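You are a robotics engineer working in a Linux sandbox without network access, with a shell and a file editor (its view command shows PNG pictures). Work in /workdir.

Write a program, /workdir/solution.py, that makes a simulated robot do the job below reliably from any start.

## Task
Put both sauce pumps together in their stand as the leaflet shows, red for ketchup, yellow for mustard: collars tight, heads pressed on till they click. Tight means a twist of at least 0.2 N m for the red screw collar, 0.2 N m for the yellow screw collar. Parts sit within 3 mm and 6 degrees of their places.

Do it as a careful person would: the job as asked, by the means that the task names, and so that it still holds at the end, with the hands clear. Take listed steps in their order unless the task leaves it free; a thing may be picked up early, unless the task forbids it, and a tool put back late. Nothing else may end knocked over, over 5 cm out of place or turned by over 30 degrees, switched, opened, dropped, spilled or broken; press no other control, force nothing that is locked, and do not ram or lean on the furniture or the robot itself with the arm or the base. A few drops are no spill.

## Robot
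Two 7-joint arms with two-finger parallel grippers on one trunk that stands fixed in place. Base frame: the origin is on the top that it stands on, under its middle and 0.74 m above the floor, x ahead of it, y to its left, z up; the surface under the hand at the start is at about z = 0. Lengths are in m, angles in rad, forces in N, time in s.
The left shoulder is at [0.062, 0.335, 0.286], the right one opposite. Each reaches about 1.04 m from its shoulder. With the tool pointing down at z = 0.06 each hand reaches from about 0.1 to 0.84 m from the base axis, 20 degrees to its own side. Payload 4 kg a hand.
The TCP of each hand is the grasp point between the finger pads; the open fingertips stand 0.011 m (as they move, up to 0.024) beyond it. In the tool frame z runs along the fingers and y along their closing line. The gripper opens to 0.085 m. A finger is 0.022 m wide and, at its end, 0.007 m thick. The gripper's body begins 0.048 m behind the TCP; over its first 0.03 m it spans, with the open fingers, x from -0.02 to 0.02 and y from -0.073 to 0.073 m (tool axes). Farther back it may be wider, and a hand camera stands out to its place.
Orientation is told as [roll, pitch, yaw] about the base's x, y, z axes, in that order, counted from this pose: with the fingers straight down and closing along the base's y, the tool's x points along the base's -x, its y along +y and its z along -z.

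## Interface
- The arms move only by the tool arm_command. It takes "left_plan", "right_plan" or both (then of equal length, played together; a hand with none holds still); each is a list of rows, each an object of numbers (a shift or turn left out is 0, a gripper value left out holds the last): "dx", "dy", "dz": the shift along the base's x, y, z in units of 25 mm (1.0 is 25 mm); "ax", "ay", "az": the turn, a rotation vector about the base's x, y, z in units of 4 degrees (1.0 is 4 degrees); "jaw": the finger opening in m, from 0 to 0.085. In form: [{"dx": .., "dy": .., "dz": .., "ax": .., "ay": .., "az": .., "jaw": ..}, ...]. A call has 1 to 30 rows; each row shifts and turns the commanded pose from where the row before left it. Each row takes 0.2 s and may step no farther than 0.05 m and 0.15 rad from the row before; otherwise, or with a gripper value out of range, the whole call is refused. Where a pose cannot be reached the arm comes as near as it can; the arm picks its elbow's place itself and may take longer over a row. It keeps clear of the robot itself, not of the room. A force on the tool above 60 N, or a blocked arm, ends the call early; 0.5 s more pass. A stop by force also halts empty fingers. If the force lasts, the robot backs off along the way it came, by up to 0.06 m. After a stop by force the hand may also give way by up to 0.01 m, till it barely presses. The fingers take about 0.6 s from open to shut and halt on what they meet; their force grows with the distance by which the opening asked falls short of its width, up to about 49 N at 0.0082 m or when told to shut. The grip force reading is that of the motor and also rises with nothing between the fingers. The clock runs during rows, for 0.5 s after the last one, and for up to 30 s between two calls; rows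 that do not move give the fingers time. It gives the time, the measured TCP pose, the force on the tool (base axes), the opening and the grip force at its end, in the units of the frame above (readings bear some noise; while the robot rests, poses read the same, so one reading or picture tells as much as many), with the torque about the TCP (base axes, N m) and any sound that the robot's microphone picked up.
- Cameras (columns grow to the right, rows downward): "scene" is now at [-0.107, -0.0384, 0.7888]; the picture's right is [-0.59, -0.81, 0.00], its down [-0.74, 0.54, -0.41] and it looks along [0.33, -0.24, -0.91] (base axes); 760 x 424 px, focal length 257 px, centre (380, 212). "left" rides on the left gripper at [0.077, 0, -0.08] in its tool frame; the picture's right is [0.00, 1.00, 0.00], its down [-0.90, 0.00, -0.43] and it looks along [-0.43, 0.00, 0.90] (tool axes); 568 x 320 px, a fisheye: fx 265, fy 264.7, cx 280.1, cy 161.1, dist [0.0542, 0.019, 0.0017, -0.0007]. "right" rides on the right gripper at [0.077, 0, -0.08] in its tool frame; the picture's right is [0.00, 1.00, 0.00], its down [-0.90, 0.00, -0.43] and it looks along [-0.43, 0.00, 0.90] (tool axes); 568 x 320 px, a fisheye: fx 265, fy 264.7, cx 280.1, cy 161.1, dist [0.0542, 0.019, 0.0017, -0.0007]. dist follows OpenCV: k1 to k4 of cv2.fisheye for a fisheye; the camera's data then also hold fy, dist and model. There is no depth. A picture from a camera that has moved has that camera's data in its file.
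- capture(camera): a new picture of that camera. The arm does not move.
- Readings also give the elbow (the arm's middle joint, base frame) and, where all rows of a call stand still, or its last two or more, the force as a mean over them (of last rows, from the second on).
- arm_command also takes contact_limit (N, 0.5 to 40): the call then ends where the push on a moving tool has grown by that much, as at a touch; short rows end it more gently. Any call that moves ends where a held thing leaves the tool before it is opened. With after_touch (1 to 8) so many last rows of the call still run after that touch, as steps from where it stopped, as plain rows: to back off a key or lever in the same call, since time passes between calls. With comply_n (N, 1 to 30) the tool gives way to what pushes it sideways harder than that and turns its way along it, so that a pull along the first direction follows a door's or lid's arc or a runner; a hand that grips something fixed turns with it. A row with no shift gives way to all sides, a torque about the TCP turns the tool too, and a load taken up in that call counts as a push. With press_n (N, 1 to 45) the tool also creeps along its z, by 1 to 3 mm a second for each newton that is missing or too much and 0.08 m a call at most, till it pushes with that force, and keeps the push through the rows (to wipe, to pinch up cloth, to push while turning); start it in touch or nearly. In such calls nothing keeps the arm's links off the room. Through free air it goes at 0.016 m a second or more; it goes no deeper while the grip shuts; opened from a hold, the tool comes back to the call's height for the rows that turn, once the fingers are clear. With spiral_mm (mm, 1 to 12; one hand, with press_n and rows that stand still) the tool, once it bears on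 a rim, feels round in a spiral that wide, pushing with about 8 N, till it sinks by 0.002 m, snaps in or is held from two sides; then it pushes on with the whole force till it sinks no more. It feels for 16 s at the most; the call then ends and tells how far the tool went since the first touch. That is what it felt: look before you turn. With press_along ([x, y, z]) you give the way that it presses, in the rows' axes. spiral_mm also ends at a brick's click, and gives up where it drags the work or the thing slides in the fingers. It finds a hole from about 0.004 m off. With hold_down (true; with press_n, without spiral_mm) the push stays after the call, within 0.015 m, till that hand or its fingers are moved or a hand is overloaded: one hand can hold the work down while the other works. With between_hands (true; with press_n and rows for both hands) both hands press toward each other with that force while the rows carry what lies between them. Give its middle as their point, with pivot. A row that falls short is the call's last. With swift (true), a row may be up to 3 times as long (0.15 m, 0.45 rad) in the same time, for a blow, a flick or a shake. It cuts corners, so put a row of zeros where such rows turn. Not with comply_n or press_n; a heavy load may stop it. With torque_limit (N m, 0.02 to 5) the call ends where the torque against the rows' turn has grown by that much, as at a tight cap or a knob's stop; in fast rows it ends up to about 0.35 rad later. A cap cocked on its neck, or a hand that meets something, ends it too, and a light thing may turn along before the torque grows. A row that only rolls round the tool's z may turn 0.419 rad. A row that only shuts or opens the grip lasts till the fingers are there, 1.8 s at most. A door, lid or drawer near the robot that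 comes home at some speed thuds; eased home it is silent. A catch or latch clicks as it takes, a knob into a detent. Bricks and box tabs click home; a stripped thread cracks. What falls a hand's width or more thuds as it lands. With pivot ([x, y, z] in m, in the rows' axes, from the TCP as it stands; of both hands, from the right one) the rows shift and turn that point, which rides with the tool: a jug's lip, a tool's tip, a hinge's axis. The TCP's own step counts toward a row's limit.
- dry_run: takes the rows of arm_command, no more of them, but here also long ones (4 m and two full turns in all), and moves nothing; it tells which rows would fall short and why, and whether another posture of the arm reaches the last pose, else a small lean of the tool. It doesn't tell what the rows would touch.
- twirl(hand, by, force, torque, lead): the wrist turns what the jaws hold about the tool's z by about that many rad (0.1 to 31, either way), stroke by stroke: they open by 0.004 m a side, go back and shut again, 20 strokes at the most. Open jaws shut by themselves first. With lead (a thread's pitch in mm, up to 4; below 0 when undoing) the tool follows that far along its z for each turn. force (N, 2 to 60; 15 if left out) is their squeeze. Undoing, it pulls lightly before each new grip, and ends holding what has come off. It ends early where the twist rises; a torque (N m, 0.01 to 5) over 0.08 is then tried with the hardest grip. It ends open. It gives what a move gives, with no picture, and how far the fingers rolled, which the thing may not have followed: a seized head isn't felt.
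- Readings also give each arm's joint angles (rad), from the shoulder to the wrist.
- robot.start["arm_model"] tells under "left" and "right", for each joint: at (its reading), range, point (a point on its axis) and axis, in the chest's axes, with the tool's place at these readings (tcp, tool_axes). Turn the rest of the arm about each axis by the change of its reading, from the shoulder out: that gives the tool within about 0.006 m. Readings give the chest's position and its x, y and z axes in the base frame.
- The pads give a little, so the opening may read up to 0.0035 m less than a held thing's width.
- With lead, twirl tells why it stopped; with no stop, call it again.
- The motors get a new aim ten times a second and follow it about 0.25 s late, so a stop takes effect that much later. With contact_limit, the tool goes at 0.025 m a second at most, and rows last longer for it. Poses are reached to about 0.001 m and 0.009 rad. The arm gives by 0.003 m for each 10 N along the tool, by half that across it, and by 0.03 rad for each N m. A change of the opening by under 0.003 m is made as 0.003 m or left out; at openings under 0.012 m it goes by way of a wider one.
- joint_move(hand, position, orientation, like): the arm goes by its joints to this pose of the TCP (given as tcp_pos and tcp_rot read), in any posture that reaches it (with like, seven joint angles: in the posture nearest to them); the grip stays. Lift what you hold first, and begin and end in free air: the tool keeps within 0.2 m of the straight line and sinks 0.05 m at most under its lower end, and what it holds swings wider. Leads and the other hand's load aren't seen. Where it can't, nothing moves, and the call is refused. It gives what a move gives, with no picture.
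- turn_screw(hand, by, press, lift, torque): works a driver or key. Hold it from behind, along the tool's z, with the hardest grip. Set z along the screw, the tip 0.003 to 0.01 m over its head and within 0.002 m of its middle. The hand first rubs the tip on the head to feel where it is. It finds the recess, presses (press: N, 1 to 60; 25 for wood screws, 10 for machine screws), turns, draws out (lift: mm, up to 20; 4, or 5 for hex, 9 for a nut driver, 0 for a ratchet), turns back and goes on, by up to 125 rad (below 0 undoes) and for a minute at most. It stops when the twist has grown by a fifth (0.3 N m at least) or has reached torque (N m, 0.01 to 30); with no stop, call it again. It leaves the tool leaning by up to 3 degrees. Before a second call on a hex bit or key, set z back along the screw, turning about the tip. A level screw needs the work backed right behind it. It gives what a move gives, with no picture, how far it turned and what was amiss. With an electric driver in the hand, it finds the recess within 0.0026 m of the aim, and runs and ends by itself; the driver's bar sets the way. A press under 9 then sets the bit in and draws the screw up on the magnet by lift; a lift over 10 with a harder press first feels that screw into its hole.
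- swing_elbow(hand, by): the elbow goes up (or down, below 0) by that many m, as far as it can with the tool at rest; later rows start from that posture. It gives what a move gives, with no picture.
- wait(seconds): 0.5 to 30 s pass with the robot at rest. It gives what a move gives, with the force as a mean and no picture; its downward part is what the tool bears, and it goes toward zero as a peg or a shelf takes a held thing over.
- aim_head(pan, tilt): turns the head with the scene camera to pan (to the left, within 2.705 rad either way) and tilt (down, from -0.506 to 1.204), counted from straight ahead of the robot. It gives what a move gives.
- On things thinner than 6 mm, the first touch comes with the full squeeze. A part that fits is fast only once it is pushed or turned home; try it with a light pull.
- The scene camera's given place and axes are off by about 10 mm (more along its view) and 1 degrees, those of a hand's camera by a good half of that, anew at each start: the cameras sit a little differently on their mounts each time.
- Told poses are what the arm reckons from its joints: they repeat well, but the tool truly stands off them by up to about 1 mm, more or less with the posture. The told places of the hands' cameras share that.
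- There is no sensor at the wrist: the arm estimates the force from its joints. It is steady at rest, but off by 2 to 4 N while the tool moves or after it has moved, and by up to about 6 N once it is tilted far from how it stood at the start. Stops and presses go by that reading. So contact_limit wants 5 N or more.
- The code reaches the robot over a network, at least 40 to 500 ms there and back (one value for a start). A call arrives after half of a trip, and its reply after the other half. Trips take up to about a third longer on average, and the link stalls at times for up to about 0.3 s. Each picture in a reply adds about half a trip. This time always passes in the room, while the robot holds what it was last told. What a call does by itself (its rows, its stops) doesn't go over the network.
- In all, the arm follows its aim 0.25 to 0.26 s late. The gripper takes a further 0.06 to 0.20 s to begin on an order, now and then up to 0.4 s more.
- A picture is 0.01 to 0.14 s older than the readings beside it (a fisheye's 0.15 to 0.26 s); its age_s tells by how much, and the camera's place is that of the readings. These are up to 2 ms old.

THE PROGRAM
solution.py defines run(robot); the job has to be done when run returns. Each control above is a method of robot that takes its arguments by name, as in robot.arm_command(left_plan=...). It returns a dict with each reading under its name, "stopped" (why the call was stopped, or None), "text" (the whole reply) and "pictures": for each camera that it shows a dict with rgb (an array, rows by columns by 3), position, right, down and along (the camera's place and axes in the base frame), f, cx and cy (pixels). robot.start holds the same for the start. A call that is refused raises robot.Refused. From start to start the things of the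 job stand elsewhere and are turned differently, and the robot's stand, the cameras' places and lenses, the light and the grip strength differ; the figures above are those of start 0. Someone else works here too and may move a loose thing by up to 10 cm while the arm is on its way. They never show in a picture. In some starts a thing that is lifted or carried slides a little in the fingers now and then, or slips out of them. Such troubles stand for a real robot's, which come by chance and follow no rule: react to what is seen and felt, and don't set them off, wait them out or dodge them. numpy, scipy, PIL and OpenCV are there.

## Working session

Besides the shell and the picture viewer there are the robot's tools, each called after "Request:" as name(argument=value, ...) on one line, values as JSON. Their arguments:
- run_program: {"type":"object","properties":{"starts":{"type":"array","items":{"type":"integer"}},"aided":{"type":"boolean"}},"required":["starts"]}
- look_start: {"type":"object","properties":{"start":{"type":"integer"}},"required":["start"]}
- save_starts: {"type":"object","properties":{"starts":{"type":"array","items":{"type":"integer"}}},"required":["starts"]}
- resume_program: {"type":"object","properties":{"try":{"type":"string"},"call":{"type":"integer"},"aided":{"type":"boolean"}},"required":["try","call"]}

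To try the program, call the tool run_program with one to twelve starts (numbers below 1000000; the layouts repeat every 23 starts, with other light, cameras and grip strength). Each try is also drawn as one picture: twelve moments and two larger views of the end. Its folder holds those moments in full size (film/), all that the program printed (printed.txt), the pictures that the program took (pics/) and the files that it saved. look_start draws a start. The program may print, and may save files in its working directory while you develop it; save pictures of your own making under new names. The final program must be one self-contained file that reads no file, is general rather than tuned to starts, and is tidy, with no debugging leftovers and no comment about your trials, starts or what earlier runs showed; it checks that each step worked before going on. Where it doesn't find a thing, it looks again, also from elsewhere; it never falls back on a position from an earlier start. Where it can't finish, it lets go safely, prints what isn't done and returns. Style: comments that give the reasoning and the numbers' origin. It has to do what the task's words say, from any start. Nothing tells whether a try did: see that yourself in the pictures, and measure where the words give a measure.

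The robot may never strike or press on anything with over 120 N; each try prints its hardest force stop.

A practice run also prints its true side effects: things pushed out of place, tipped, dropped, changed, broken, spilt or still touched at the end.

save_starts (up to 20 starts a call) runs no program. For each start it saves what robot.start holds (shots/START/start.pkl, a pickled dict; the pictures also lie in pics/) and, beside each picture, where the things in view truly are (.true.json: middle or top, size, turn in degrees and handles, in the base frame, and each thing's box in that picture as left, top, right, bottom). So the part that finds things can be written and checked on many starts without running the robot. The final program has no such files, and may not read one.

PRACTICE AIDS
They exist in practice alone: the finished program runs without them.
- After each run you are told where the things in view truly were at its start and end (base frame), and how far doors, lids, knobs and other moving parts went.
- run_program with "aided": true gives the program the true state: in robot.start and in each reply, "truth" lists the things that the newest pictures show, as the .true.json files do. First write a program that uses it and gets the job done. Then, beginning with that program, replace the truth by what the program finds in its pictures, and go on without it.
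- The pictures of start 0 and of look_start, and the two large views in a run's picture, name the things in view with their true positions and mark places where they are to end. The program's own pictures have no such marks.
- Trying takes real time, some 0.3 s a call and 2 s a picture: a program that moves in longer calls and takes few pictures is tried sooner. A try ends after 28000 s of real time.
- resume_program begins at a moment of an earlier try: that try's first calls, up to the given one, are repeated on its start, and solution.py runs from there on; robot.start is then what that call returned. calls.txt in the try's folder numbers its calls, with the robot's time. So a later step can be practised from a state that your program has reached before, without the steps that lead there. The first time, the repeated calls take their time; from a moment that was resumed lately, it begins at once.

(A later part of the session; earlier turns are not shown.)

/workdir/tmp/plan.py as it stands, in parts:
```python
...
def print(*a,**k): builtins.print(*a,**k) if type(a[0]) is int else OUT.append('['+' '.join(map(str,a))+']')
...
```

Request:
run_program(starts=[257,258,259,260,261,262,263,264,265,266,267,268])

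```text
start 257: the program ran to its end; ended at 1921 s after 1123 calls; force stops 0; side effects: none; picture: runs/035_start257/film.png
truly, at the start (base frame, m): sauce jar middle [0.888, -0.403, 0.05], turned -25.0 degrees; red jar lid middle [0.831, -0.227, 0.013], turned 54.0 degrees; pump barrel middle [0.734, -0.024, 0.057], turned -115.0 degrees; valve ball middle [0.568, -0.214, 0.027], turned 145.0 degrees; pump spring middle [0.662, -0.251, 0.03], turned 86.0 degrees; red plunger middle [0.599, 0.064, 0.033], turned 83.0 degrees; sauce jar middle [0.071, 0.127, 0.05], turned -67.0 degrees; yellow jar lid middle [0.3, 0.327, 0.013], turned 152.0 degrees; pump barrel middle [0.169, 0.002, 0.057], turned -94.0 degrees; valve ball middle [0.329, 0.074, 0.027], turned 137.0 degrees; pump spring middle [0.335, -0.103, 0.02], turned 54.0 degrees; yellow plunger middle [0.385, 0.17, 0.033], turned 16.0 degrees; red screw collar middle [0.718, -0.41, 0.012], turned 122.0 degrees; red pump head middle [0.704, -0.106, 0.015], turned 16.0 degrees; yellow screw collar middle [0.383, 0.253, 0.012], turned 36.0 degrees; yellow pump head middle [0.473, 0.152, 0.015], turned -76.0 degrees
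truly, at the end (base frame, m): sauce jar middle [0.457, -0.034, 0.056], turned -45.0 degrees; red jar lid middle [0.532, -0.107, 0.112], turned 134.0 degrees; pump barrel middle [0.532, -0.106, 0.07], turned -68.0 degrees; pump spring middle [0.456, -0.033, 0.089], turned 105.0 degrees; red plunger middle [0.532, -0.107, 0.142], turned 82.0 degrees; sauce jar middle [0.532, -0.107, 0.056], turned -44.0 degrees; yellow jar lid middle [0.457, -0.034, 0.112], turned 135.0 degrees; pump barrel middle [0.457, -0.034, 0.07], turned -128.0 degrees; valve ball middle [0.457, -0.034, 0.073], turned 1.0 degrees; yellow plunger middle [0.457, -0.034, 0.142], turned 8.0 degrees; red screw collar middle [0.532, -0.107, 0.125], turned 142.0 degrees; red pump head middle [0.553, -0.085, 0.178], turned 136.0 degrees; yellow screw collar middle [0.457, -0.034, 0.125], turned -13.0 degrees; yellow pump head middle [0.478, -0.012, 0.179], turned 135.0 degrees
yellow head: the yellow head does not stay in line
red pump: done
yellow pump: done

start 258: the program ran to its end; ended at 1546 s after 789 calls; force stops 0; side effects: none; picture: runs/035_start258/film.png
truly, at the start (base frame, m): sauce jar middle [0.814, -0.325, 0.05], turned -166.0 degrees; red jar lid middle [0.867, -0.197, 0.013], turned -53.0 degrees; pump barrel middle [0.6, 0.035, 0.057], turned -113.0 degrees; valve ball middle [0.552, -0.3, 0.027], turned 126.0 degrees; pump spring middle [0.721, -0.031, 0.02], turned 169.0 degrees; red plunger middle [0.666, -0.156, 0.033], turned -63.0 degrees; sauce jar middle [0.158, 0.14, 0.05], turned 103.0 degrees; yellow jar lid middle [0.246, 0.359, 0.013], turned 171.0 degrees; pump barrel middle [0.222, 0.028, 0.057], turned 142.0 degrees; valve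 ball middle [0.376, 0.061, 0.027], turned 129.0 degrees; pump spring middle [0.528, 0.169, 0.02], turned 84.0 degrees; yellow plunger middle [0.405, -0.016, 0.039], turned -107.0 degrees; red screw collar middle [0.609, -0.122, 0.019], turned -11.0 degrees; red pump head middle [0.672, -0.283, 0.015], turned 13.0 degrees; yellow screw collar middle [0.275, 0.228, 0.012], turned 177.0 degrees; yellow pump head middle [0.406, 0.201, 0.015], turned -16.0 degrees
truly, at the end (base frame, m): sauce jar middle [0.458, -0.034, 0.056], turned -44.0 degrees; red jar lid middle [0.533, -0.107, 0.112], turned -45.0 degrees; pump barrel middle [0.533, -0.107, 0.071], turned -131.0 degrees; valve ball middle [0.458, -0.034, 0.073], turned 150.0 degrees; pump spring middle [0.532, -0.106, 0.089], turned -171.0 degrees; red plunger middle [0.532, -0.107, 0.142], turned -47.0 degrees; sauce jar middle [0.532, -0.107, 0.056], turned -44.0 degrees; yellow jar lid middle [0.458, -0.034, 0.112], turned 135.0 degrees; pump barrel middle [0.458, -0.034, 0.07], turned 123.0 degrees; valve ball middle [0.533, -0.107, 0.073], turned -179.0 degrees; pump spring middle [0.458, -0.033, 0.089], turned 74.0 degrees; yellow plunger middle [0.458, -0.034, 0.142], turned -94.0 degrees; red screw collar middle [0.533, -0.107, 0.125], turned 6.0 degrees; red pump head middle [0.554, -0.085, 0.179], turned 135.0 degrees; yellow screw collar middle [0.458, -0.034, 0.125], turned 116.0 degrees; yellow pump head middle [0.48, -0.012, 0.178], turned 135.0 degrees
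red pump: done
yellow pump: done

start 259: the program ran to its end; ended at 1546 s after 904 calls; force stops 0; side effects: none; picture: runs/035_start259/film.png
truly, at the start (base frame, m): sauce jar middle [0.751, -0.443, 0.05], turned 23.0 degrees; red jar lid middle [0.854, -0.2, 0.013], turned -117.0 degrees; pump barrel middle [0.556, 0.084, 0.057], turned 80.0 degrees; pump spring middle [0.69, -0.155, 0.02], turned 10.0 degrees; red plunger middle [0.795, -0.285, 0.033], turned -48.0 degrees; sauce jar middle [0.111, 0.138, 0.05], turned 127.0 degrees; yellow jar lid middle [0.423, 0.11, 0.013], turned -137.0 degrees; pump barrel middle [0.311, 0.056, 0.067], turned 108.0 degrees; valve ball middle [0.357, 0.013, 0.027], turned 137.0 degrees; pump spring middle [0.224, 0.119, 0.02], turned -158.0 degrees; yellow plunger middle [0.177, 0.006, 0.033], turned 98.0 degrees; red screw collar middle [0.658, -0.043, 0.012], turned 144.0 degrees; red pump head middle [0.395, -0.167, 0.015], turned -5.0 degrees; yellow screw collar middle [0.369, 0.236, 0.012], turned 45.0 degrees; yellow pump head middle [0.489, 0.2, 0.015], turned 58.0 degrees; drying board middle [0.626, -0.299, 0.02], turned 138.0 degrees
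truly, at the end (base frame, m): sauce jar middle [0.458, -0.035, 0.056], turned -45.0 degrees; red jar lid middle [0.532, -0.108, 0.112], turned -46.0 degrees; pump barrel middle [0.531, -0.108, 0.07], turned 75.0 degrees; pump spring middle [0.531, -0.109, 0.089], turned 29.0 degrees; sauce jar middle [0.532, -0.108, 0.056], turned -45.0 degrees; yellow jar lid middle [0.458, -0.035, 0.112], turned 134.0 degrees; pump barrel middle [0.457, -0.035, 0.07], turned 79.0 degrees; valve ball middle [0.531, -0.108, 0.073], turned 57.0 degrees; pump spring middle [0.458, -0.035, 0.089], turned 170.0 degrees; yellow plunger middle [0.457, -0.035, 0.142], turned 60.0 degrees; red screw collar middle [0.532, -0.108, 0.125], turned 125.0 degrees; red pump head middle [0.554, -0.086, 0.178], turned 134.0 degrees; yellow screw collar middle [0.458, -0.035, 0.125], turned 10.0 degrees; yellow pump head middle [0.478, -0.013, 0.179], turned 135.0 degrees
red pump: done
yellow pump: done

start 260: the program ran to its end; ended at 1931 s after 958 calls; force stops 0; side effects: none; picture: runs/035_start260/film.png
truly, at the start (base frame, m): sauce jar middle [0.737, -0.483, 0.05], turned -44.0 degrees; red jar lid middle [0.873, -0.247, 0.013], turned 47.0 degrees; pump barrel middle [0.461, -0.048, 0.063], turned 37.0 degrees; pump spring middle [0.685, -0.062, 0.02], turned 51.0 degrees; red plunger middle [0.76, -0.295, 0.033], turned -20.0 degrees; sauce jar middle [0.207, -0.105, 0.05], turned 166.0 degrees; yellow jar lid middle [0.17, 0.195, 0.013], turned -68.0 degrees; pump barrel middle [0.228, 0.334, 0.057], turned -112.0 degrees; valve ball middle [0.402, 0.111, 0.027], turned 158.0 degrees; pump spring middle [0.476, -0.202, 0.02], turned -151.0 degrees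; yellow plunger middle [0.299, 0.068, 0.043], turned 176.0 degrees; red screw collar middle [0.816, -0.35, 0.012], turned 25.0 degrees; red pump head middle [0.73, -0.154, 0.015], turned 161.0 degrees; yellow screw collar middle [0.57, 0.083, 0.012], turned -44.0 degrees; yellow pump head middle [0.42, 0.245, 0.015], turned -41.0 degrees; leaflet middle [0.387, -0.367, 0.133], turned 141.0 degrees
truly, at the end (base frame, m): sauce jar middle [0.458, -0.034, 0.056], turned -44.0 degrees; red jar lid middle [0.531, -0.107, 0.112], turned 135.0 degrees; red plunger middle [0.531, -0.108, 0.142], turned 26.0 degrees; sauce jar middle [0.531, -0.107, 0.056], turned 135.0 degrees; yellow jar lid middle [0.458, -0.034, 0.112], turned 135.0 degrees; yellow plunger middle [0.458, -0.034, 0.142], turned 145.0 degrees; red screw collar middle [0.531, -0.107, 0.125], turned 89.0 degrees; red pump head middle [0.552, -0.086, 0.179], turned 135.0 degrees; yellow screw collar middle [0.458, -0.034, 0.125], turned -72.0 degrees; yellow pump head middle [0.48, -0.012, 0.178], turned 135.0 degrees
red barrel: the barrel is not where it was
red pump: done
yellow pump: done

start 261: the program ran to its end; ended at 1786 s after 954 calls; force stops 0; side effects: none; picture: runs/035_start261/film.png
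truly, at the start (base frame, m): sauce jar middle [0.996, 0.105, 0.05], turned 56.0 degrees; red jar lid middle [0.846, 0.201, 0.013], turned -90.0 degrees; pump barrel middle [0.431, 0.305, 0.057], turned -157.0 degrees; pump spring middle [0.914, 0.272, 0.02], turned 113.0 degrees; red plunger middle [0.956, 0.332, 0.033], turned -27.0 degrees; sauce jar middle [0.055, 0.188, 0.05], turned 164.0 degrees; yellow jar lid middle [0.269, 0.232, 0.013], turned 84.0 degrees; pump barrel middle [0.588, 0.022, 0.057], turned 66.0 degrees; valve ball middle [0.35, 0.147, 0.027], turned -173.0 degrees; pump spring middle [0.329, 0.006, 0.02], turned -148.0 degrees; yellow plunger middle [0.171, 0.31, 0.033], turned -162.0 degrees; red screw collar middle [0.733, 0.206, 0.012], turned 153.0 degrees; red pump head middle [0.679, 0.321, 0.015], turned -39.0 degrees; yellow screw collar middle [0.497, 0.034, 0.012], turned 170.0 degrees; yellow pump head middle [0.563, 0.24, 0.015], turned 71.0 degrees; leaflet middle [0.6, -0.137, 0.133], turned -178.0 degrees
truly, at the end (base frame, m): sauce jar middle [0.602, 0.149, 0.056], turned 0.0 degrees; red jar lid middle [0.602, 0.149, 0.112], turned -1.0 degrees; red plunger middle [0.602, 0.15, 0.142], turned 25.0 degrees; sauce jar middle [0.498, 0.151, 0.056], turned 0.0 degrees; yellow jar lid middle [0.498, 0.151, 0.112], turned 0.0 degrees; yellow plunger middle [0.497, 0.151, 0.142], turned 146.0 degrees; red screw collar middle [0.602, 0.149, 0.125], turned 117.0 degrees; red pump head middle [0.601, 0.18, 0.178], turned -178.0 degrees; yellow screw collar middle [0.498, 0.151, 0.125], turned 170.0 degrees; yellow pump head middle [0.497, 0.182, 0.178], turned 180.0 degrees
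red pump: done
yellow pump: done

start 262: the program ran to its end; ended at 1626 s after 997 calls; force stops 0; side effects: none; picture: runs/035_start262/film.png
truly, at the start (base frame, m): sauce jar middle [0.696, -0.413, 0.05], turned 121.0 degrees; red jar lid middle [0.828, -0.33, 0.013], turned 37.0 degrees; pump barrel middle [0.515, -0.043, 0.06], turned -92.0 degrees; valve ball middle [0.612, -0.182, 0.027], turned 131.0 degrees; pump spring middle [0.474, -0.257, 0.02], turned 178.0 degrees; red plunger middle [0.597, 0.033, 0.033], turned 60.0 degrees; sauce jar middle [0.159, 0.249, 0.05], turned 165.0 degrees; yellow jar lid middle [0.374, 0.285, 0.013], turned 104.0 degrees; pump barrel middle [0.286, -0.058, 0.057], turned -134.0 degrees; valve ball middle [0.338, 0.11, 0.027], turned 133.0 degrees; pump spring middle [0.299, 0.18, 0.03], turned -59.0 degrees; yellow plunger middle [0.549, 0.18, 0.033], turned 150.0 degrees; red screw collar middle [0.697, -0.073, 0.012], turned -179.0 degrees; red pump head middle [0.795, -0.207, 0.015], turned -65.0 degrees; yellow screw collar middle [0.442, 0.196, 0.012], turned -55.0 degrees; yellow pump head middle [0.532, 0.077, 0.015], turned -44.0 degrees
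truly, at the end (base frame, m): sauce jar middle [0.531, -0.108, 0.056], turned 136.0 degrees; red jar lid middle [0.531, -0.108, 0.112], turned 135.0 degrees; red plunger middle [0.531, -0.108, 0.142], turned 68.0 degrees; sauce jar middle [0.457, -0.034, 0.056], turned 136.0 degrees; yellow jar lid middle [0.457, -0.034, 0.112], turned 136.0 degrees; yellow plunger middle [0.457, -0.035, 0.142], turned 124.0 degrees; red screw collar middle [0.531, -0.108, 0.125], turned 141.0 degrees; red pump head middle [0.552, -0.086, 0.179], turned 135.0 degrees; yellow screw collar middle [0.457, -0.034, 0.125], turned -67.0 degrees; yellow pump head middle [0.479, -0.013, 0.179], turned 135.0 degrees
yellow jar: joint_move was refused: it found no way there; nothing moved
yellow collar: the yellow collar is not where it was
red pump: done
yellow pump: done

start 263: the program ran to its end; ended at 2011 s after 1088 calls; force stops 0; side effects: none; picture: runs/035_start263/film.png
truly, at the start (base frame, m): sauce jar middle [0.779, -0.167, 0.05], turned 146.0 degrees; red jar lid middle [0.915, -0.384, 0.013], turned -144.0 degrees; pump barrel middle [0.8, -0.344, 0.057], turned -71.0 degrees; valve ball middle [0.635, -0.175, 0.027], turned 132.0 degrees; pump spring middle [0.521, -0.262, 0.02], turned -85.0 degrees; red plunger middle [0.573, -0.092, 0.039], turned 38.0 degrees; sauce jar middle [0.138, -0.071, 0.05], turned 77.0 degrees; yellow jar lid middle [0.191, 0.271, 0.013], turned 91.0 degrees; pump barrel middle [0.494, -0.075, 0.063], turned -91.0 degrees; valve ball middle [0.321, 0.077, 0.027], turned 133.0 degrees; pump spring middle [0.345, -0.111, 0.02], turned -68.0 degrees; yellow plunger middle [0.381, 0.267, 0.033], turned -74.0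 degrees; red screw collar middle [0.665, -0.046, 0.012], turned -23.0 degrees; red pump head middle [0.565, 0.077, 0.015], turned -73.0 degrees; yellow screw collar middle [0.374, -0.029, 0.016], turned -122.0 degrees; yellow pump head middle [0.425, 0.153, 0.015], turned -133.0 degrees
truly, at the end (base frame, m): sauce jar middle [0.531, -0.108, 0.056], turned 136.0 degrees; red jar lid middle [0.532, -0.108, 0.112], turned -44.0 degrees; valve ball middle [0.532, -0.108, 0.073], turned -99.0 degrees; red plunger middle [0.531, -0.108, 0.142], turned 55.0 degrees; sauce jar middle [0.458, -0.032, 0.056], turned -45.0 degrees; yellow jar lid middle [0.458, -0.032, 0.112], turned 134.0 degrees; pump barrel middle [0.532, -0.108, 0.07], turned -125.0 degrees; valve ball middle [0.458, -0.032, 0.073], turned 134.0 degrees; pump spring middle [0.532, -0.107, 0.089], turned -64.0 degrees; yellow plunger middle [0.458, -0.032, 0.142], turned -105.0 degrees; red screw collar middle [0.532, -0.108, 0.125], turned -37.0 degrees; red pump head middle [0.553, -0.087, 0.179], turned 135.0 degrees; yellow screw collar middle [0.458, -0.032, 0.125], turned -163.0 degrees; yellow pump head middle [0.48, -0.01, 0.178], turned 135.0 degrees
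yellow barrel: the barrel is not where it was
yellow barrel: the barrel slipped out of the fingers
red pump: done
yellow pump: done

start 264: the program ran to its end; ended at 1335 s after 847 calls; force stops 0; side effects: none; picture: runs/035_start264/film.png
truly, at the start (base frame, m): sauce jar middle [0.758, -0.38, 0.05], turned -87.0 degrees; red jar lid middle [0.922, -0.232, 0.013], turned -152.0 degrees; pump barrel middle [0.612, -0.147, 0.057], turned 110.0 degrees; pump spring middle [0.639, -0.196, 0.02], turned 160.0 degrees; red plunger middle [0.7, -0.104, 0.033], turned 10.0 degrees; sauce jar middle [0.111, 0.155, 0.05], turned 148.0 degrees; yellow jar lid middle [0.316, 0.312, 0.013], turned -44.0 degrees; pump barrel middle [0.439, -0.2, 0.057], turned -34.0 degrees; valve ball middle [0.312, 0.015, 0.027], turned 118.0 degrees; pump spring middle [0.374, 0.122, 0.02], turned 19.0 degrees; yellow plunger middle [0.533, 0.107, 0.033], turned 152.0 degrees; red screw collar middle [0.808, -0.118, 0.012], turned 80.0 degrees; red pump head middle [0.642, -0.055, 0.015], turned 169.0 degrees; yellow screw collar middle [0.572, 0.062, 0.012], turned -104.0 degrees; yellow pump head middle [0.478, 0.176, 0.015], turned -142.0 degrees; leaflet middle [0.259, -0.25, 0.133], turned 129.0 degrees
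truly, at the end (base frame, m): sauce jar middle [0.532, -0.108, 0.056], turned -45.0 degrees; red jar lid middle [0.532, -0.108, 0.112], turned -46.0 degrees; red plunger middle [0.532, -0.107, 0.142], turned 3.0 degrees; sauce jar middle [0.459, -0.033, 0.056], turned -44.0 degrees; yellow jar lid middle [0.459, -0.033, 0.112], turned -44.0 degrees; yellow plunger middle [0.459, -0.033, 0.142], turned 137.0 degrees; red screw collar middle [0.532, -0.108, 0.125], turned 73.0 degrees; red pump head middle [0.553, -0.085, 0.179], turned 135.0 degrees; yellow screw collar middle [0.459, -0.033, 0.125], turned -113.0 degrees; yellow pump head middle [0.48, -0.011, 0.179], turned 135.0 degrees
yellow head: the yellow head slipped out of the fingers
red pump: done
yellow pump: done

start 265: the program ran to its end; ended at 1532 s after 970 calls; force stops 0; side effects: none; picture: runs/035_start265/film.png
truly, at the start (base frame, m): sauce jar middle [0.207, -0.357, 0.05], turned -152.0 degrees; red jar lid middle [0.589, -0.53, 0.013], turned 160.0 degrees; pump barrel middle [0.586, -0.387, 0.057], turned 49.0 degrees; valve ball middle [0.413, -0.243, 0.027], turned 86.0 degrees; pump spring middle [0.421, -0.433, 0.02], turned -87.0 degrees; red plunger middle [0.317, -0.077, 0.033], turned -74.0 degrees; sauce jar middle [0.319, 0.356, 0.05], turned -4.0 degrees; yellow jar lid middle [0.57, 0.403, 0.013], turned 142.0 degrees; pump barrel middle [0.354, 0.166, 0.057], turned -23.0 degrees; valve ball middle [0.533, 0.128, 0.027], turned 96.0 degrees; pump spring middle [0.445, 0.272, 0.009], turned 7.0 degrees; yellow plunger middle [0.334, 0.072, 0.033], turned -68.0 degrees; red screw collar middle [0.331, -0.156, 0.012], turned -116.0 degrees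; red pump head middle [0.557, -0.288, 0.015], turned 121.0 degrees; yellow screw collar middle [0.461, -0.097, 0.018], turned 123.0 degrees; yellow pump head middle [0.62, 0.097, 0.015], turned 27.0 degrees
truly, at the end (base frame, m): sauce jar middle [0.449, -0.103, 0.056], turned -90.0 degrees; red jar lid middle [0.449, -0.103, 0.112], turned -91.0 degrees; red plunger middle [0.449, -0.103, 0.142], turned -91.0 degrees; sauce jar middle [0.451, 0.002, 0.056], turned -89.0 degrees; yellow jar lid middle [0.451, 0.002, 0.112], turned 90.0 degrees; yellow plunger middle [0.451, 0.001, 0.142], turned -74.0 degrees; red screw collar middle [0.449, -0.103, 0.125], turned -133.0 degrees; red pump head middle [0.48, -0.104, 0.179], turned 90.0 degrees; yellow screw collar middle [0.451, 0.002, 0.125], turned 106.0 degrees; yellow pump head middle [0.481, 0.001, 0.179], turned 90.0 degrees
red jar: the jar slipped out of the fingers
red pump: done
yellow pump: done

start 266: the program ran to its end; ended at 1632 s after 938 calls; force stops 0; side effects: none; picture: runs/035_start266/film.png
truly, at the start (base frame, m): sauce jar middle [0.028, -0.11, 0.05], turned 107.0 degrees; red jar lid middle [-0.042, -0.213, 0.013], turned 100.0 degrees; pump barrel middle [0.287, -0.085, 0.023], turned 121.0 degrees; valve ball middle [0.26, -0.116, 0.027], turned 2.0 degrees; pump spring middle [0.349, -0.288, 0.02], turned -49.0 degrees; red plunger middle [0.254, 0.011, 0.033], turned -56.0 degrees; sauce jar middle [0.882, -0.054, 0.05], turned -165.0 degrees; yellow jar lid middle [0.908, -0.181, 0.013], turned 105.0 degrees; pump barrel middle [0.538, -0.02, 0.057], turned -99.0 degrees; valve ball middle [0.67, -0.168, 0.027], turned 4.0 degrees;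 pump spring middle [0.556, -0.25, 0.02], turned -90.0 degrees; yellow plunger middle [0.468, -0.289, 0.033], turned 143.0 degrees; red screw collar middle [0.211, -0.151, 0.019], turned -107.0 degrees; red pump head middle [0.193, -0.291, 0.015], turned 77.0 degrees; yellow screw collar middle [0.694, -0.027, 0.012], turned 180.0 degrees; yellow pump head middle [0.725, -0.298, 0.015], turned -138.0 degrees
truly, at the end (base frame, m): sauce jar middle [0.398, -0.15, 0.056], turned 1.0 degrees; red jar lid middle [0.398, -0.15, 0.112], turned 0.0 degrees; red plunger middle [0.398, -0.15, 0.142], turned -93.0 degrees; sauce jar middle [0.501, -0.15, 0.056], turned -180.0 degrees; yellow jar lid middle [0.501, -0.15, 0.112], turned -180.0 degrees; yellow plunger middle [0.501, -0.15, 0.142], turned 166.0 degrees; red screw collar middle [0.398, -0.15, 0.125], turned -104.0 degrees; red pump head middle [0.398, -0.181, 0.178], turned 0.0 degrees; yellow screw collar middle [0.501, -0.15, 0.125], turned 155.0 degrees; yellow pump head middle [0.501, -0.181, 0.178], turned 0.0 degrees
red pump: done
yellow pump: done

start 267: the program ran to its end; ended at 2116 s after 1202 calls; force stops 0; side effects: none; picture: runs/035_start267/film.png
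truly, at the start (base frame, m): sauce jar middle [0.667, -0.245, 0.05], turned 145.0 degrees; red jar lid middle [0.777, -0.153, 0.013], turned -63.0 degrees; pump barrel middle [0.336, -0.147, 0.057], turned 40.0 degrees; valve ball middle [0.539, -0.095, 0.027], turned 144.0 degrees; pump spring middle [0.498, -0.224, 0.02], turned -156.0 degrees; red plunger middle [0.438, -0.325, 0.033], turned 73.0 degrees; sauce jar middle [0.359, 0.237, 0.05], turned 156.0 degrees; yellow jar lid middle [0.219, 0.359, 0.013], turned 147.0 degrees; pump barrel middle [0.429, 0.011, 0.063], turned 115.0 degrees; valve ball middle [0.258, 0.14, 0.027], turned 148.0 degrees; pump spring middle [0.491, 0.094, 0.02], turned -95.0 degrees; yellow plunger middle [0.407, 0.329, 0.033], turned -79.0 degrees; red screw collar middle [0.872, -0.266, 0.012], turned 164.0 degrees; red pump head middle [0.666, -0.061, 0.015], turned -9.0 degrees; yellow screw collar middle [0.274, -0.03, 0.012], turned -94.0 degrees; yellow pump head middle [0.428, 0.157, 0.015], turned -19.0 degrees
truly, at the end (base frame, m): sauce jar middle [0.387, 0.036, 0.056], turned 135.0 degrees; red jar lid middle [0.46, -0.037, 0.112], turned -46.0 degrees; pump barrel middle [0.388, 0.035, 0.071], turned 61.0 degrees; red plunger middle [0.46, -0.037, 0.142], turned 123.0 degrees; sauce jar middle [0.46, -0.037, 0.056], turned 135.0 degrees; yellow jar lid middle [0.387, 0.036, 0.112], turned 135.0 degrees; pump barrel middle [0.461, -0.037, 0.07], turned 108.0 degrees; yellow plunger middle [0.388, 0.036, 0.142], turned -140.0 degrees; red screw collar middle [0.46, -0.037, 0.125], turned -171.0 degrees; red pump head middle [0.482, -0.015, 0.178], turned 135.0 degrees; yellow screw collar middle [0.387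, 0.036, 0.125], turned -111.0 degrees; yellow pump head middle [0.41, 0.057, 0.179], turned 134.0 degrees
yellow lid: the yellow lid slipped out of the fingers
yellow head: the yellow head does not stay in line
red pump: done
yellow pump: done

start 268: the program ran to its end; ended at 2008 s after 1040 calls; force stops 0; side effects: none; picture: runs/035_start268/film.png
truly, at the start (base frame, m): sauce jar middle [0.747, -0.413, 0.05], turned 3.0 degrees; red jar lid middle [0.923, -0.347, 0.013], turned -142.0 degrees; pump barrel middle [0.824, -0.168, 0.057], turned -114.0 degrees; valve ball middle [0.608, -0.236, 0.027], turned 115.0 degrees; pump spring middle [0.593, -0.11, 0.026], turned 42.0 degrees; red plunger middle [0.789, -0.11, 0.033], turned -112.0 degrees; sauce jar middle [0.112, 0.175, 0.05], turned -11.0 degrees; yellow jar lid middle [0.392, 0.246, 0.013], turned -10.0 degrees; pump barrel middle [0.496, 0.174, 0.057], turned -134.0 degrees; valve ball middle [0.341, 0.11, 0.027], turned 137.0 degrees; pump spring middle [0.243, -0.018, 0.02], turned -143.0 degrees; yellow plunger middle [0.556, 0.033, 0.033], turned 103.0 degrees; red screw collar middle [0.459, -0.211, 0.012], turned 148.0 degrees; red pump head middle [0.712, -0.056, 0.015], turned -180.0 degrees; yellow screw collar middle [0.192, 0.259, 0.012], turned -176.0 degrees; yellow pump head middle [0.267, 0.333, 0.015], turned 43.0 degrees
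truly, at the end (base frame, m): sauce jar middle [0.531, -0.109, 0.056], turned -45.0 degrees; red jar lid middle [0.531, -0.109, 0.112], turned 134.0 degrees; pump barrel middle [0.457, -0.035, 0.07], turned -142.0 degrees; valve ball middle [0.531, -0.108, 0.073], turned -119.0 degrees; pump spring middle [0.532, -0.108, 0.089], turned 33.0 degrees; red plunger middle [0.531, -0.109, 0.142], turned -50.0 degrees; sauce jar middle [0.458, -0.034, 0.056], turned -44.0 degrees; yellow jar lid middle [0.458, -0.034, 0.112], turned -44.0 degrees; pump barrel middle [0.531, -0.108, 0.07], turned -148.0 degrees; yellow plunger middle [0.458, -0.034, 0.142], turned 100.0 degrees; red screw collar middle [0.531, -0.109, 0.125], turned 135.0 degrees; red pump head middle [0.553, -0.087, 0.179], turned 135.0 degrees; yellow screw collar middle [0.458, -0.034, 0.125], turned 160.0 degrees; yellow pump head middle [0.48, -0.012, 0.178], turned 136.0 degrees
yellow ball: the spring is not where it was
red collar: the red collar is not where it was
red pump: done
yellow pump: done
```

```bash
cd /workdir && md5sum solution.py runs/035_start257/solution.py && python3 - <<'E'
import numpy as np, cv2
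S={n:(0.49497,-0.07071,135) for n in range(257,269)}; S.update({261:(.55,.15,180),265:(.45,-.05,90),266:(.45,-.15,0),267:(.42426,0,135)})
# red head, yellow head (x, y, z, turn), red collar, yellow collar (x, y, z); mm
D={257:[(553,-85,178,136),(478,-12,179,135),(532,-107,125),(457,-34,125)],
258:[(554,-85,179,135),(480,-12,178,135),(533,-107,125),(458,-34,125)],
259:[(554,-86,178,134),(478,-13,179,135),(532,-108,125),(458,-35,125)],
260:[(552,-86,179,135),(480,-12,178,135),(531,-107,125),(458,-34,125)],
261:[(601,180,178,-178),(497,182,178,180),(602,149,125),(498,151,125)],
262:[(552,-86,179,135),(479,-13,179,135),(531,-108,125),(457,-34,125)],
263:[(553,-87,179,135),(480,-10,178,135),(532,-108,125),(458,-32,125)],
264:[(553,-85,179,135),(480,-11,179,135),(532,-108,125),(459,-33,125)],
265:[(480,-104,179,90),(481,1,179,90),(449,-103,125),(451,2,125)],
266:[(398,-181,178,0),(501,-181,178,0),(398,-150,125),(501,-150,125)],
267:[(482,-15,178,135),(410,57,179,134),(460,-37,125),(387,36,125)],
268:[(553,-87,179,135),(480,-12,178,136),(531,-109,125),(458,-34,125)]}
for n,d in D.items():
    x,y,a=S[n]; c,s=np.cos(np.radians(a)),np.sin(np.radians(a))
    at=lambda u,v,z:np.array([1e3*x+c*u-s*v,1e3*y+s*u+c*v,z])
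    print(n,*[f'head {np.linalg.norm(h[:3]-at(u,-30.5,178)):.1f} mm {(h[3]-a+180)%360-180:+d} deg;' for h,u in zip(d[:2],(-52,52))],*[f'collar {np.linalg.norm(h-at(u,0,125)):.1f};' for h,u in zip(d[2:],(-52,52))])
T=[]
for n in D:
    im=cv2.imread(f'runs/035_start{n}/film.png')[619:979,:640].copy(); cv2.putText(im,str(n),(5,25),0,.9,(255,255,255),2); T.append(im)
cv2.imwrite('tmp/ends.png',np.vstack([np.hstack(T[i:i+3]) for i in range(0,12,3)]))
E
```

```text
99b422d849dc8569a0e2d156606dc96b  solution.py
99b422d849dc8569a0e2d156606dc96b  runs/035_start257/solution.py
257 head 1.0 mm +1 deg; head 2.1 mm +0 deg; collar 0.5; collar 1.2;
258 head 1.5 mm +0 deg; head 0.4 mm +0 deg; collar 1.3; collar 0.2;
259 head 0.7 mm -1 deg; head 2.1 mm +0 deg; collar 0.6; collar 1.1;
260 head 1.6 mm +0 deg; head 0.4 mm +0 deg; collar 0.9; collar 0.2;
261 head 1.1 mm +2 deg; head 1.8 mm +0 deg; collar 1.0; collar 1.0;
262 head 1.6 mm +0 deg; head 1.4 mm +0 deg; collar 0.9; collar 1.2;
263 head 1.5 mm +0 deg; head 2.4 mm +0 deg; collar 0.6; collar 2.0;
264 head 1.4 mm +0 deg; head 1.7 mm +0 deg; collar 0.6; collar 1.2;
265 head 2.3 mm +0 deg; head 1.5 mm +0 deg; collar 1.4; collar 1.0;
266 head 0.5 mm +0 deg; head 1.1 mm +0 deg; collar 0.0; collar 1.0;
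267 head 0.6 mm +0 deg; head 1.9 mm -1 deg; collar 1.1; collar 0.9;
268 head 1.5 mm +0 deg; head 0.4 mm +1 deg; collar 1.7; collar 0.2;
```

View /workdir/tmp/ends.png

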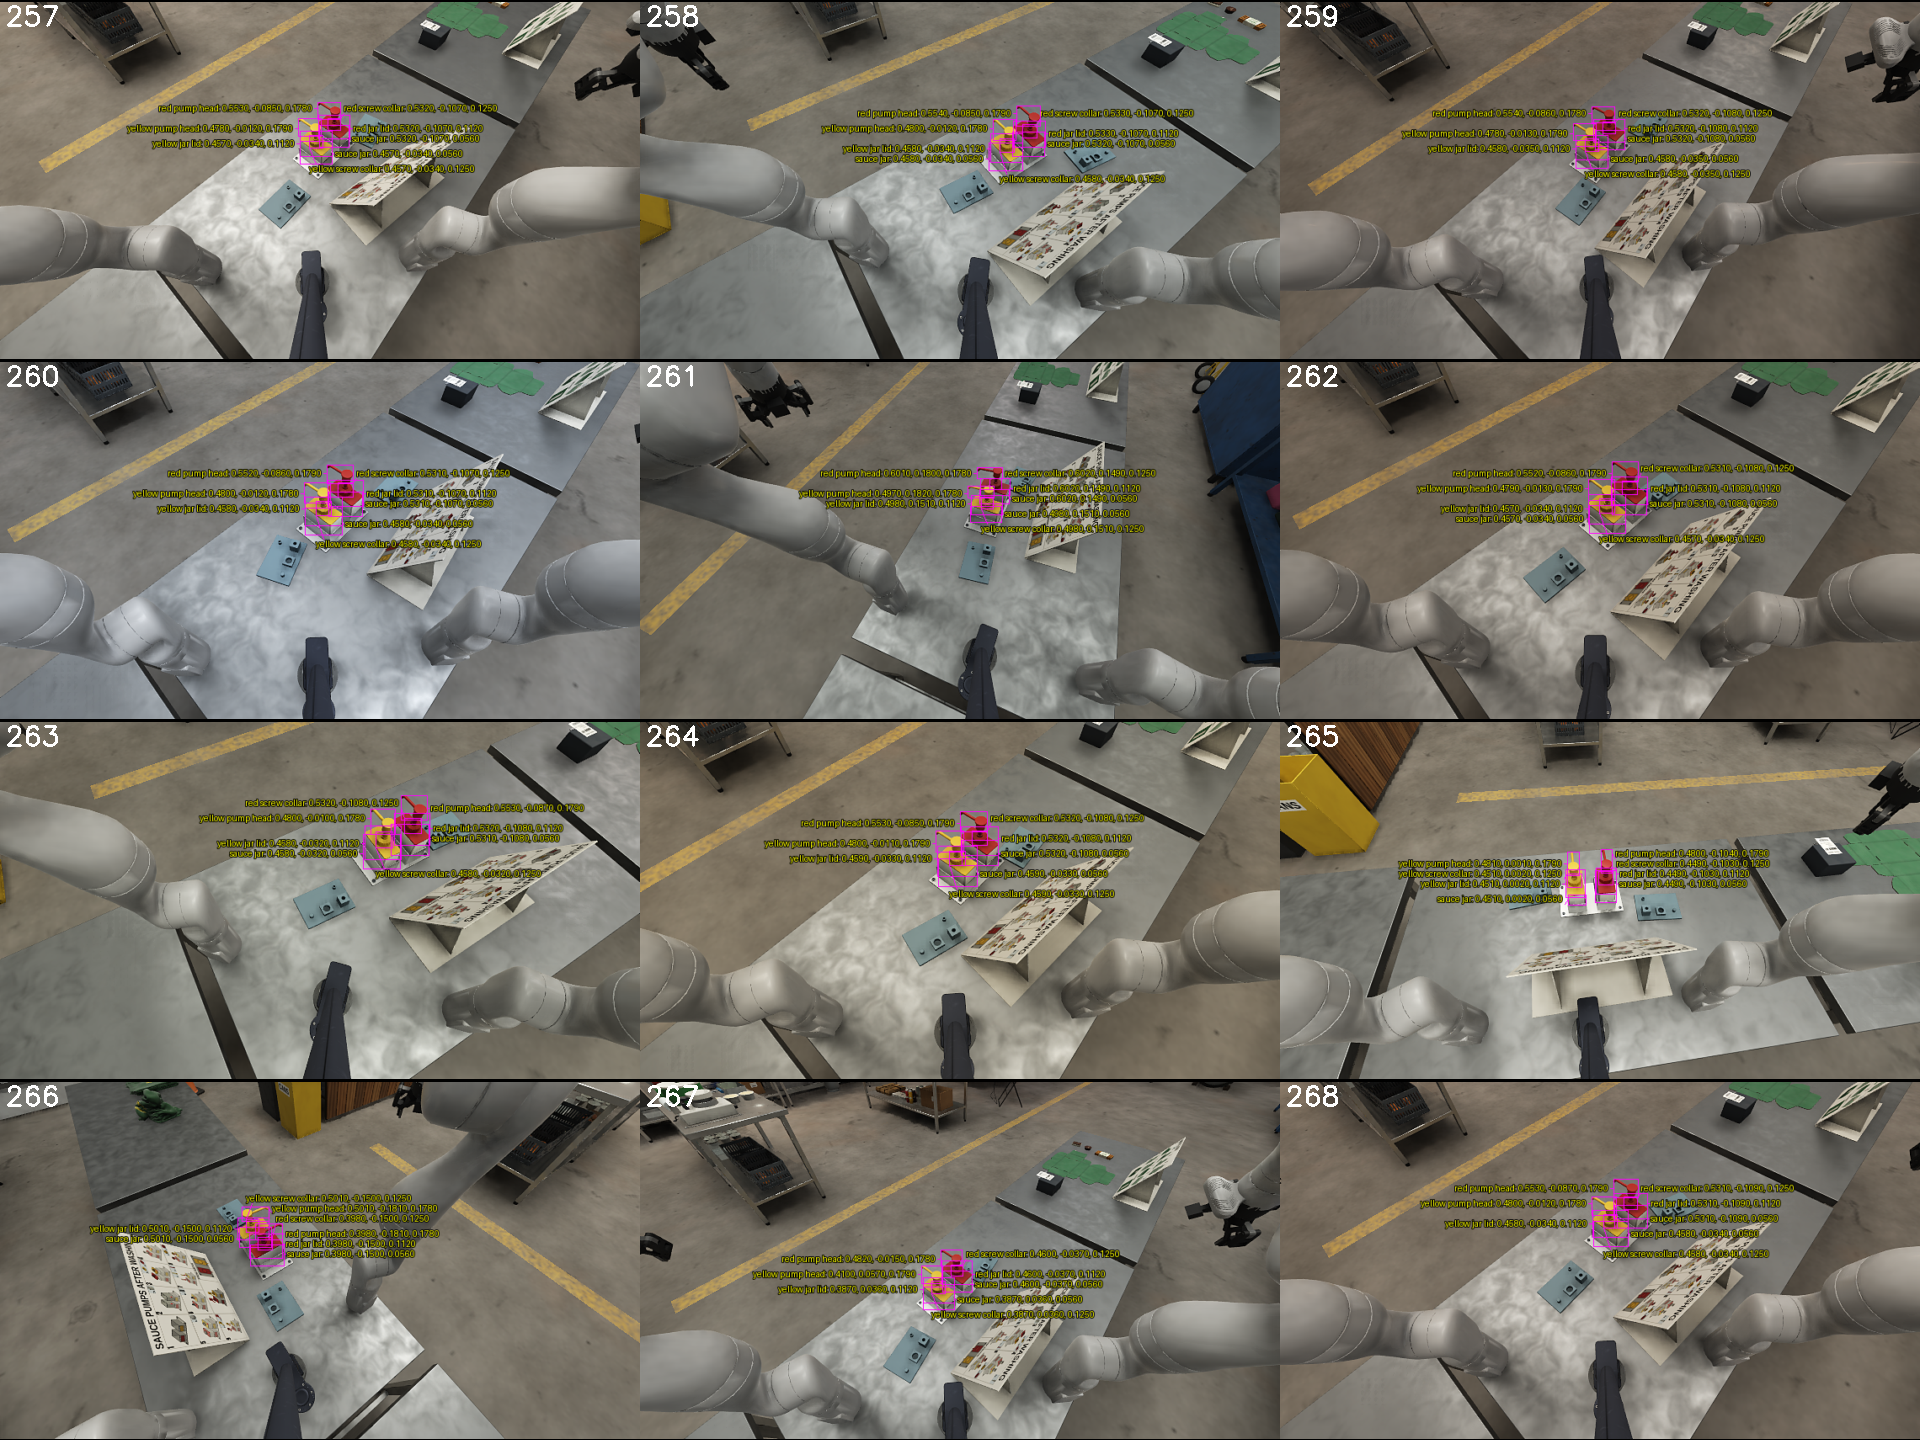

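```bash
cd /workdir && md5sum solution.py && ls -d tmp/src_035* && (md5sum tmp/src_035 2>/dev/null || md5sum tmp/src_035/* ) ; python -m py_compile solution.py && echo compiled; wc -l solution.py; grep -nE "open\(|truth|pickle|imwrite|\.save\(|np\.load" solution.py
```

```text
99b422d849dc8569a0e2d156606dc96b  solution.py
tmp/src_035
3fffce3a8c1a930a46cc8859cd7dfe4a  tmp/src_035/00_head.py
ecb2fb25723e9724814ece53a383acc4  tmp/src_035/10_solids.py
18c3428e8323cce7356ed0c32a1db27d  tmp/src_035/20_view.py
2123122f746fb5f47089b99a622aee02  tmp/src_035/30_things.py
0937d953ff21914c2ea8c2fb1ae7947e  tmp/src_035/35_parts.py
9f56ee089bbf55fa08954302c85ffe47  tmp/src_035/40_arm.py
2ea51334340783cce0c4ce48994b6e49  tmp/src_035/50_fit.py
ce85910bdfddf807e4eb9759b6045671  tmp/src_035/55_find.py
4be7f6a6aeb2040a05af9800b0a3bdc8  tmp/src_035/60_hand.py
da0ca4d0267f8918c2111946f2609169  tmp/src_035/65_plan.py
95cf9776e90ad58b7ebb6987533676dc  tmp/src_035/70_counter.py
e6218a2548b75005ee9cd271217643df  tmp/src_035/80_job.py
compiled
2672 solution.py
```

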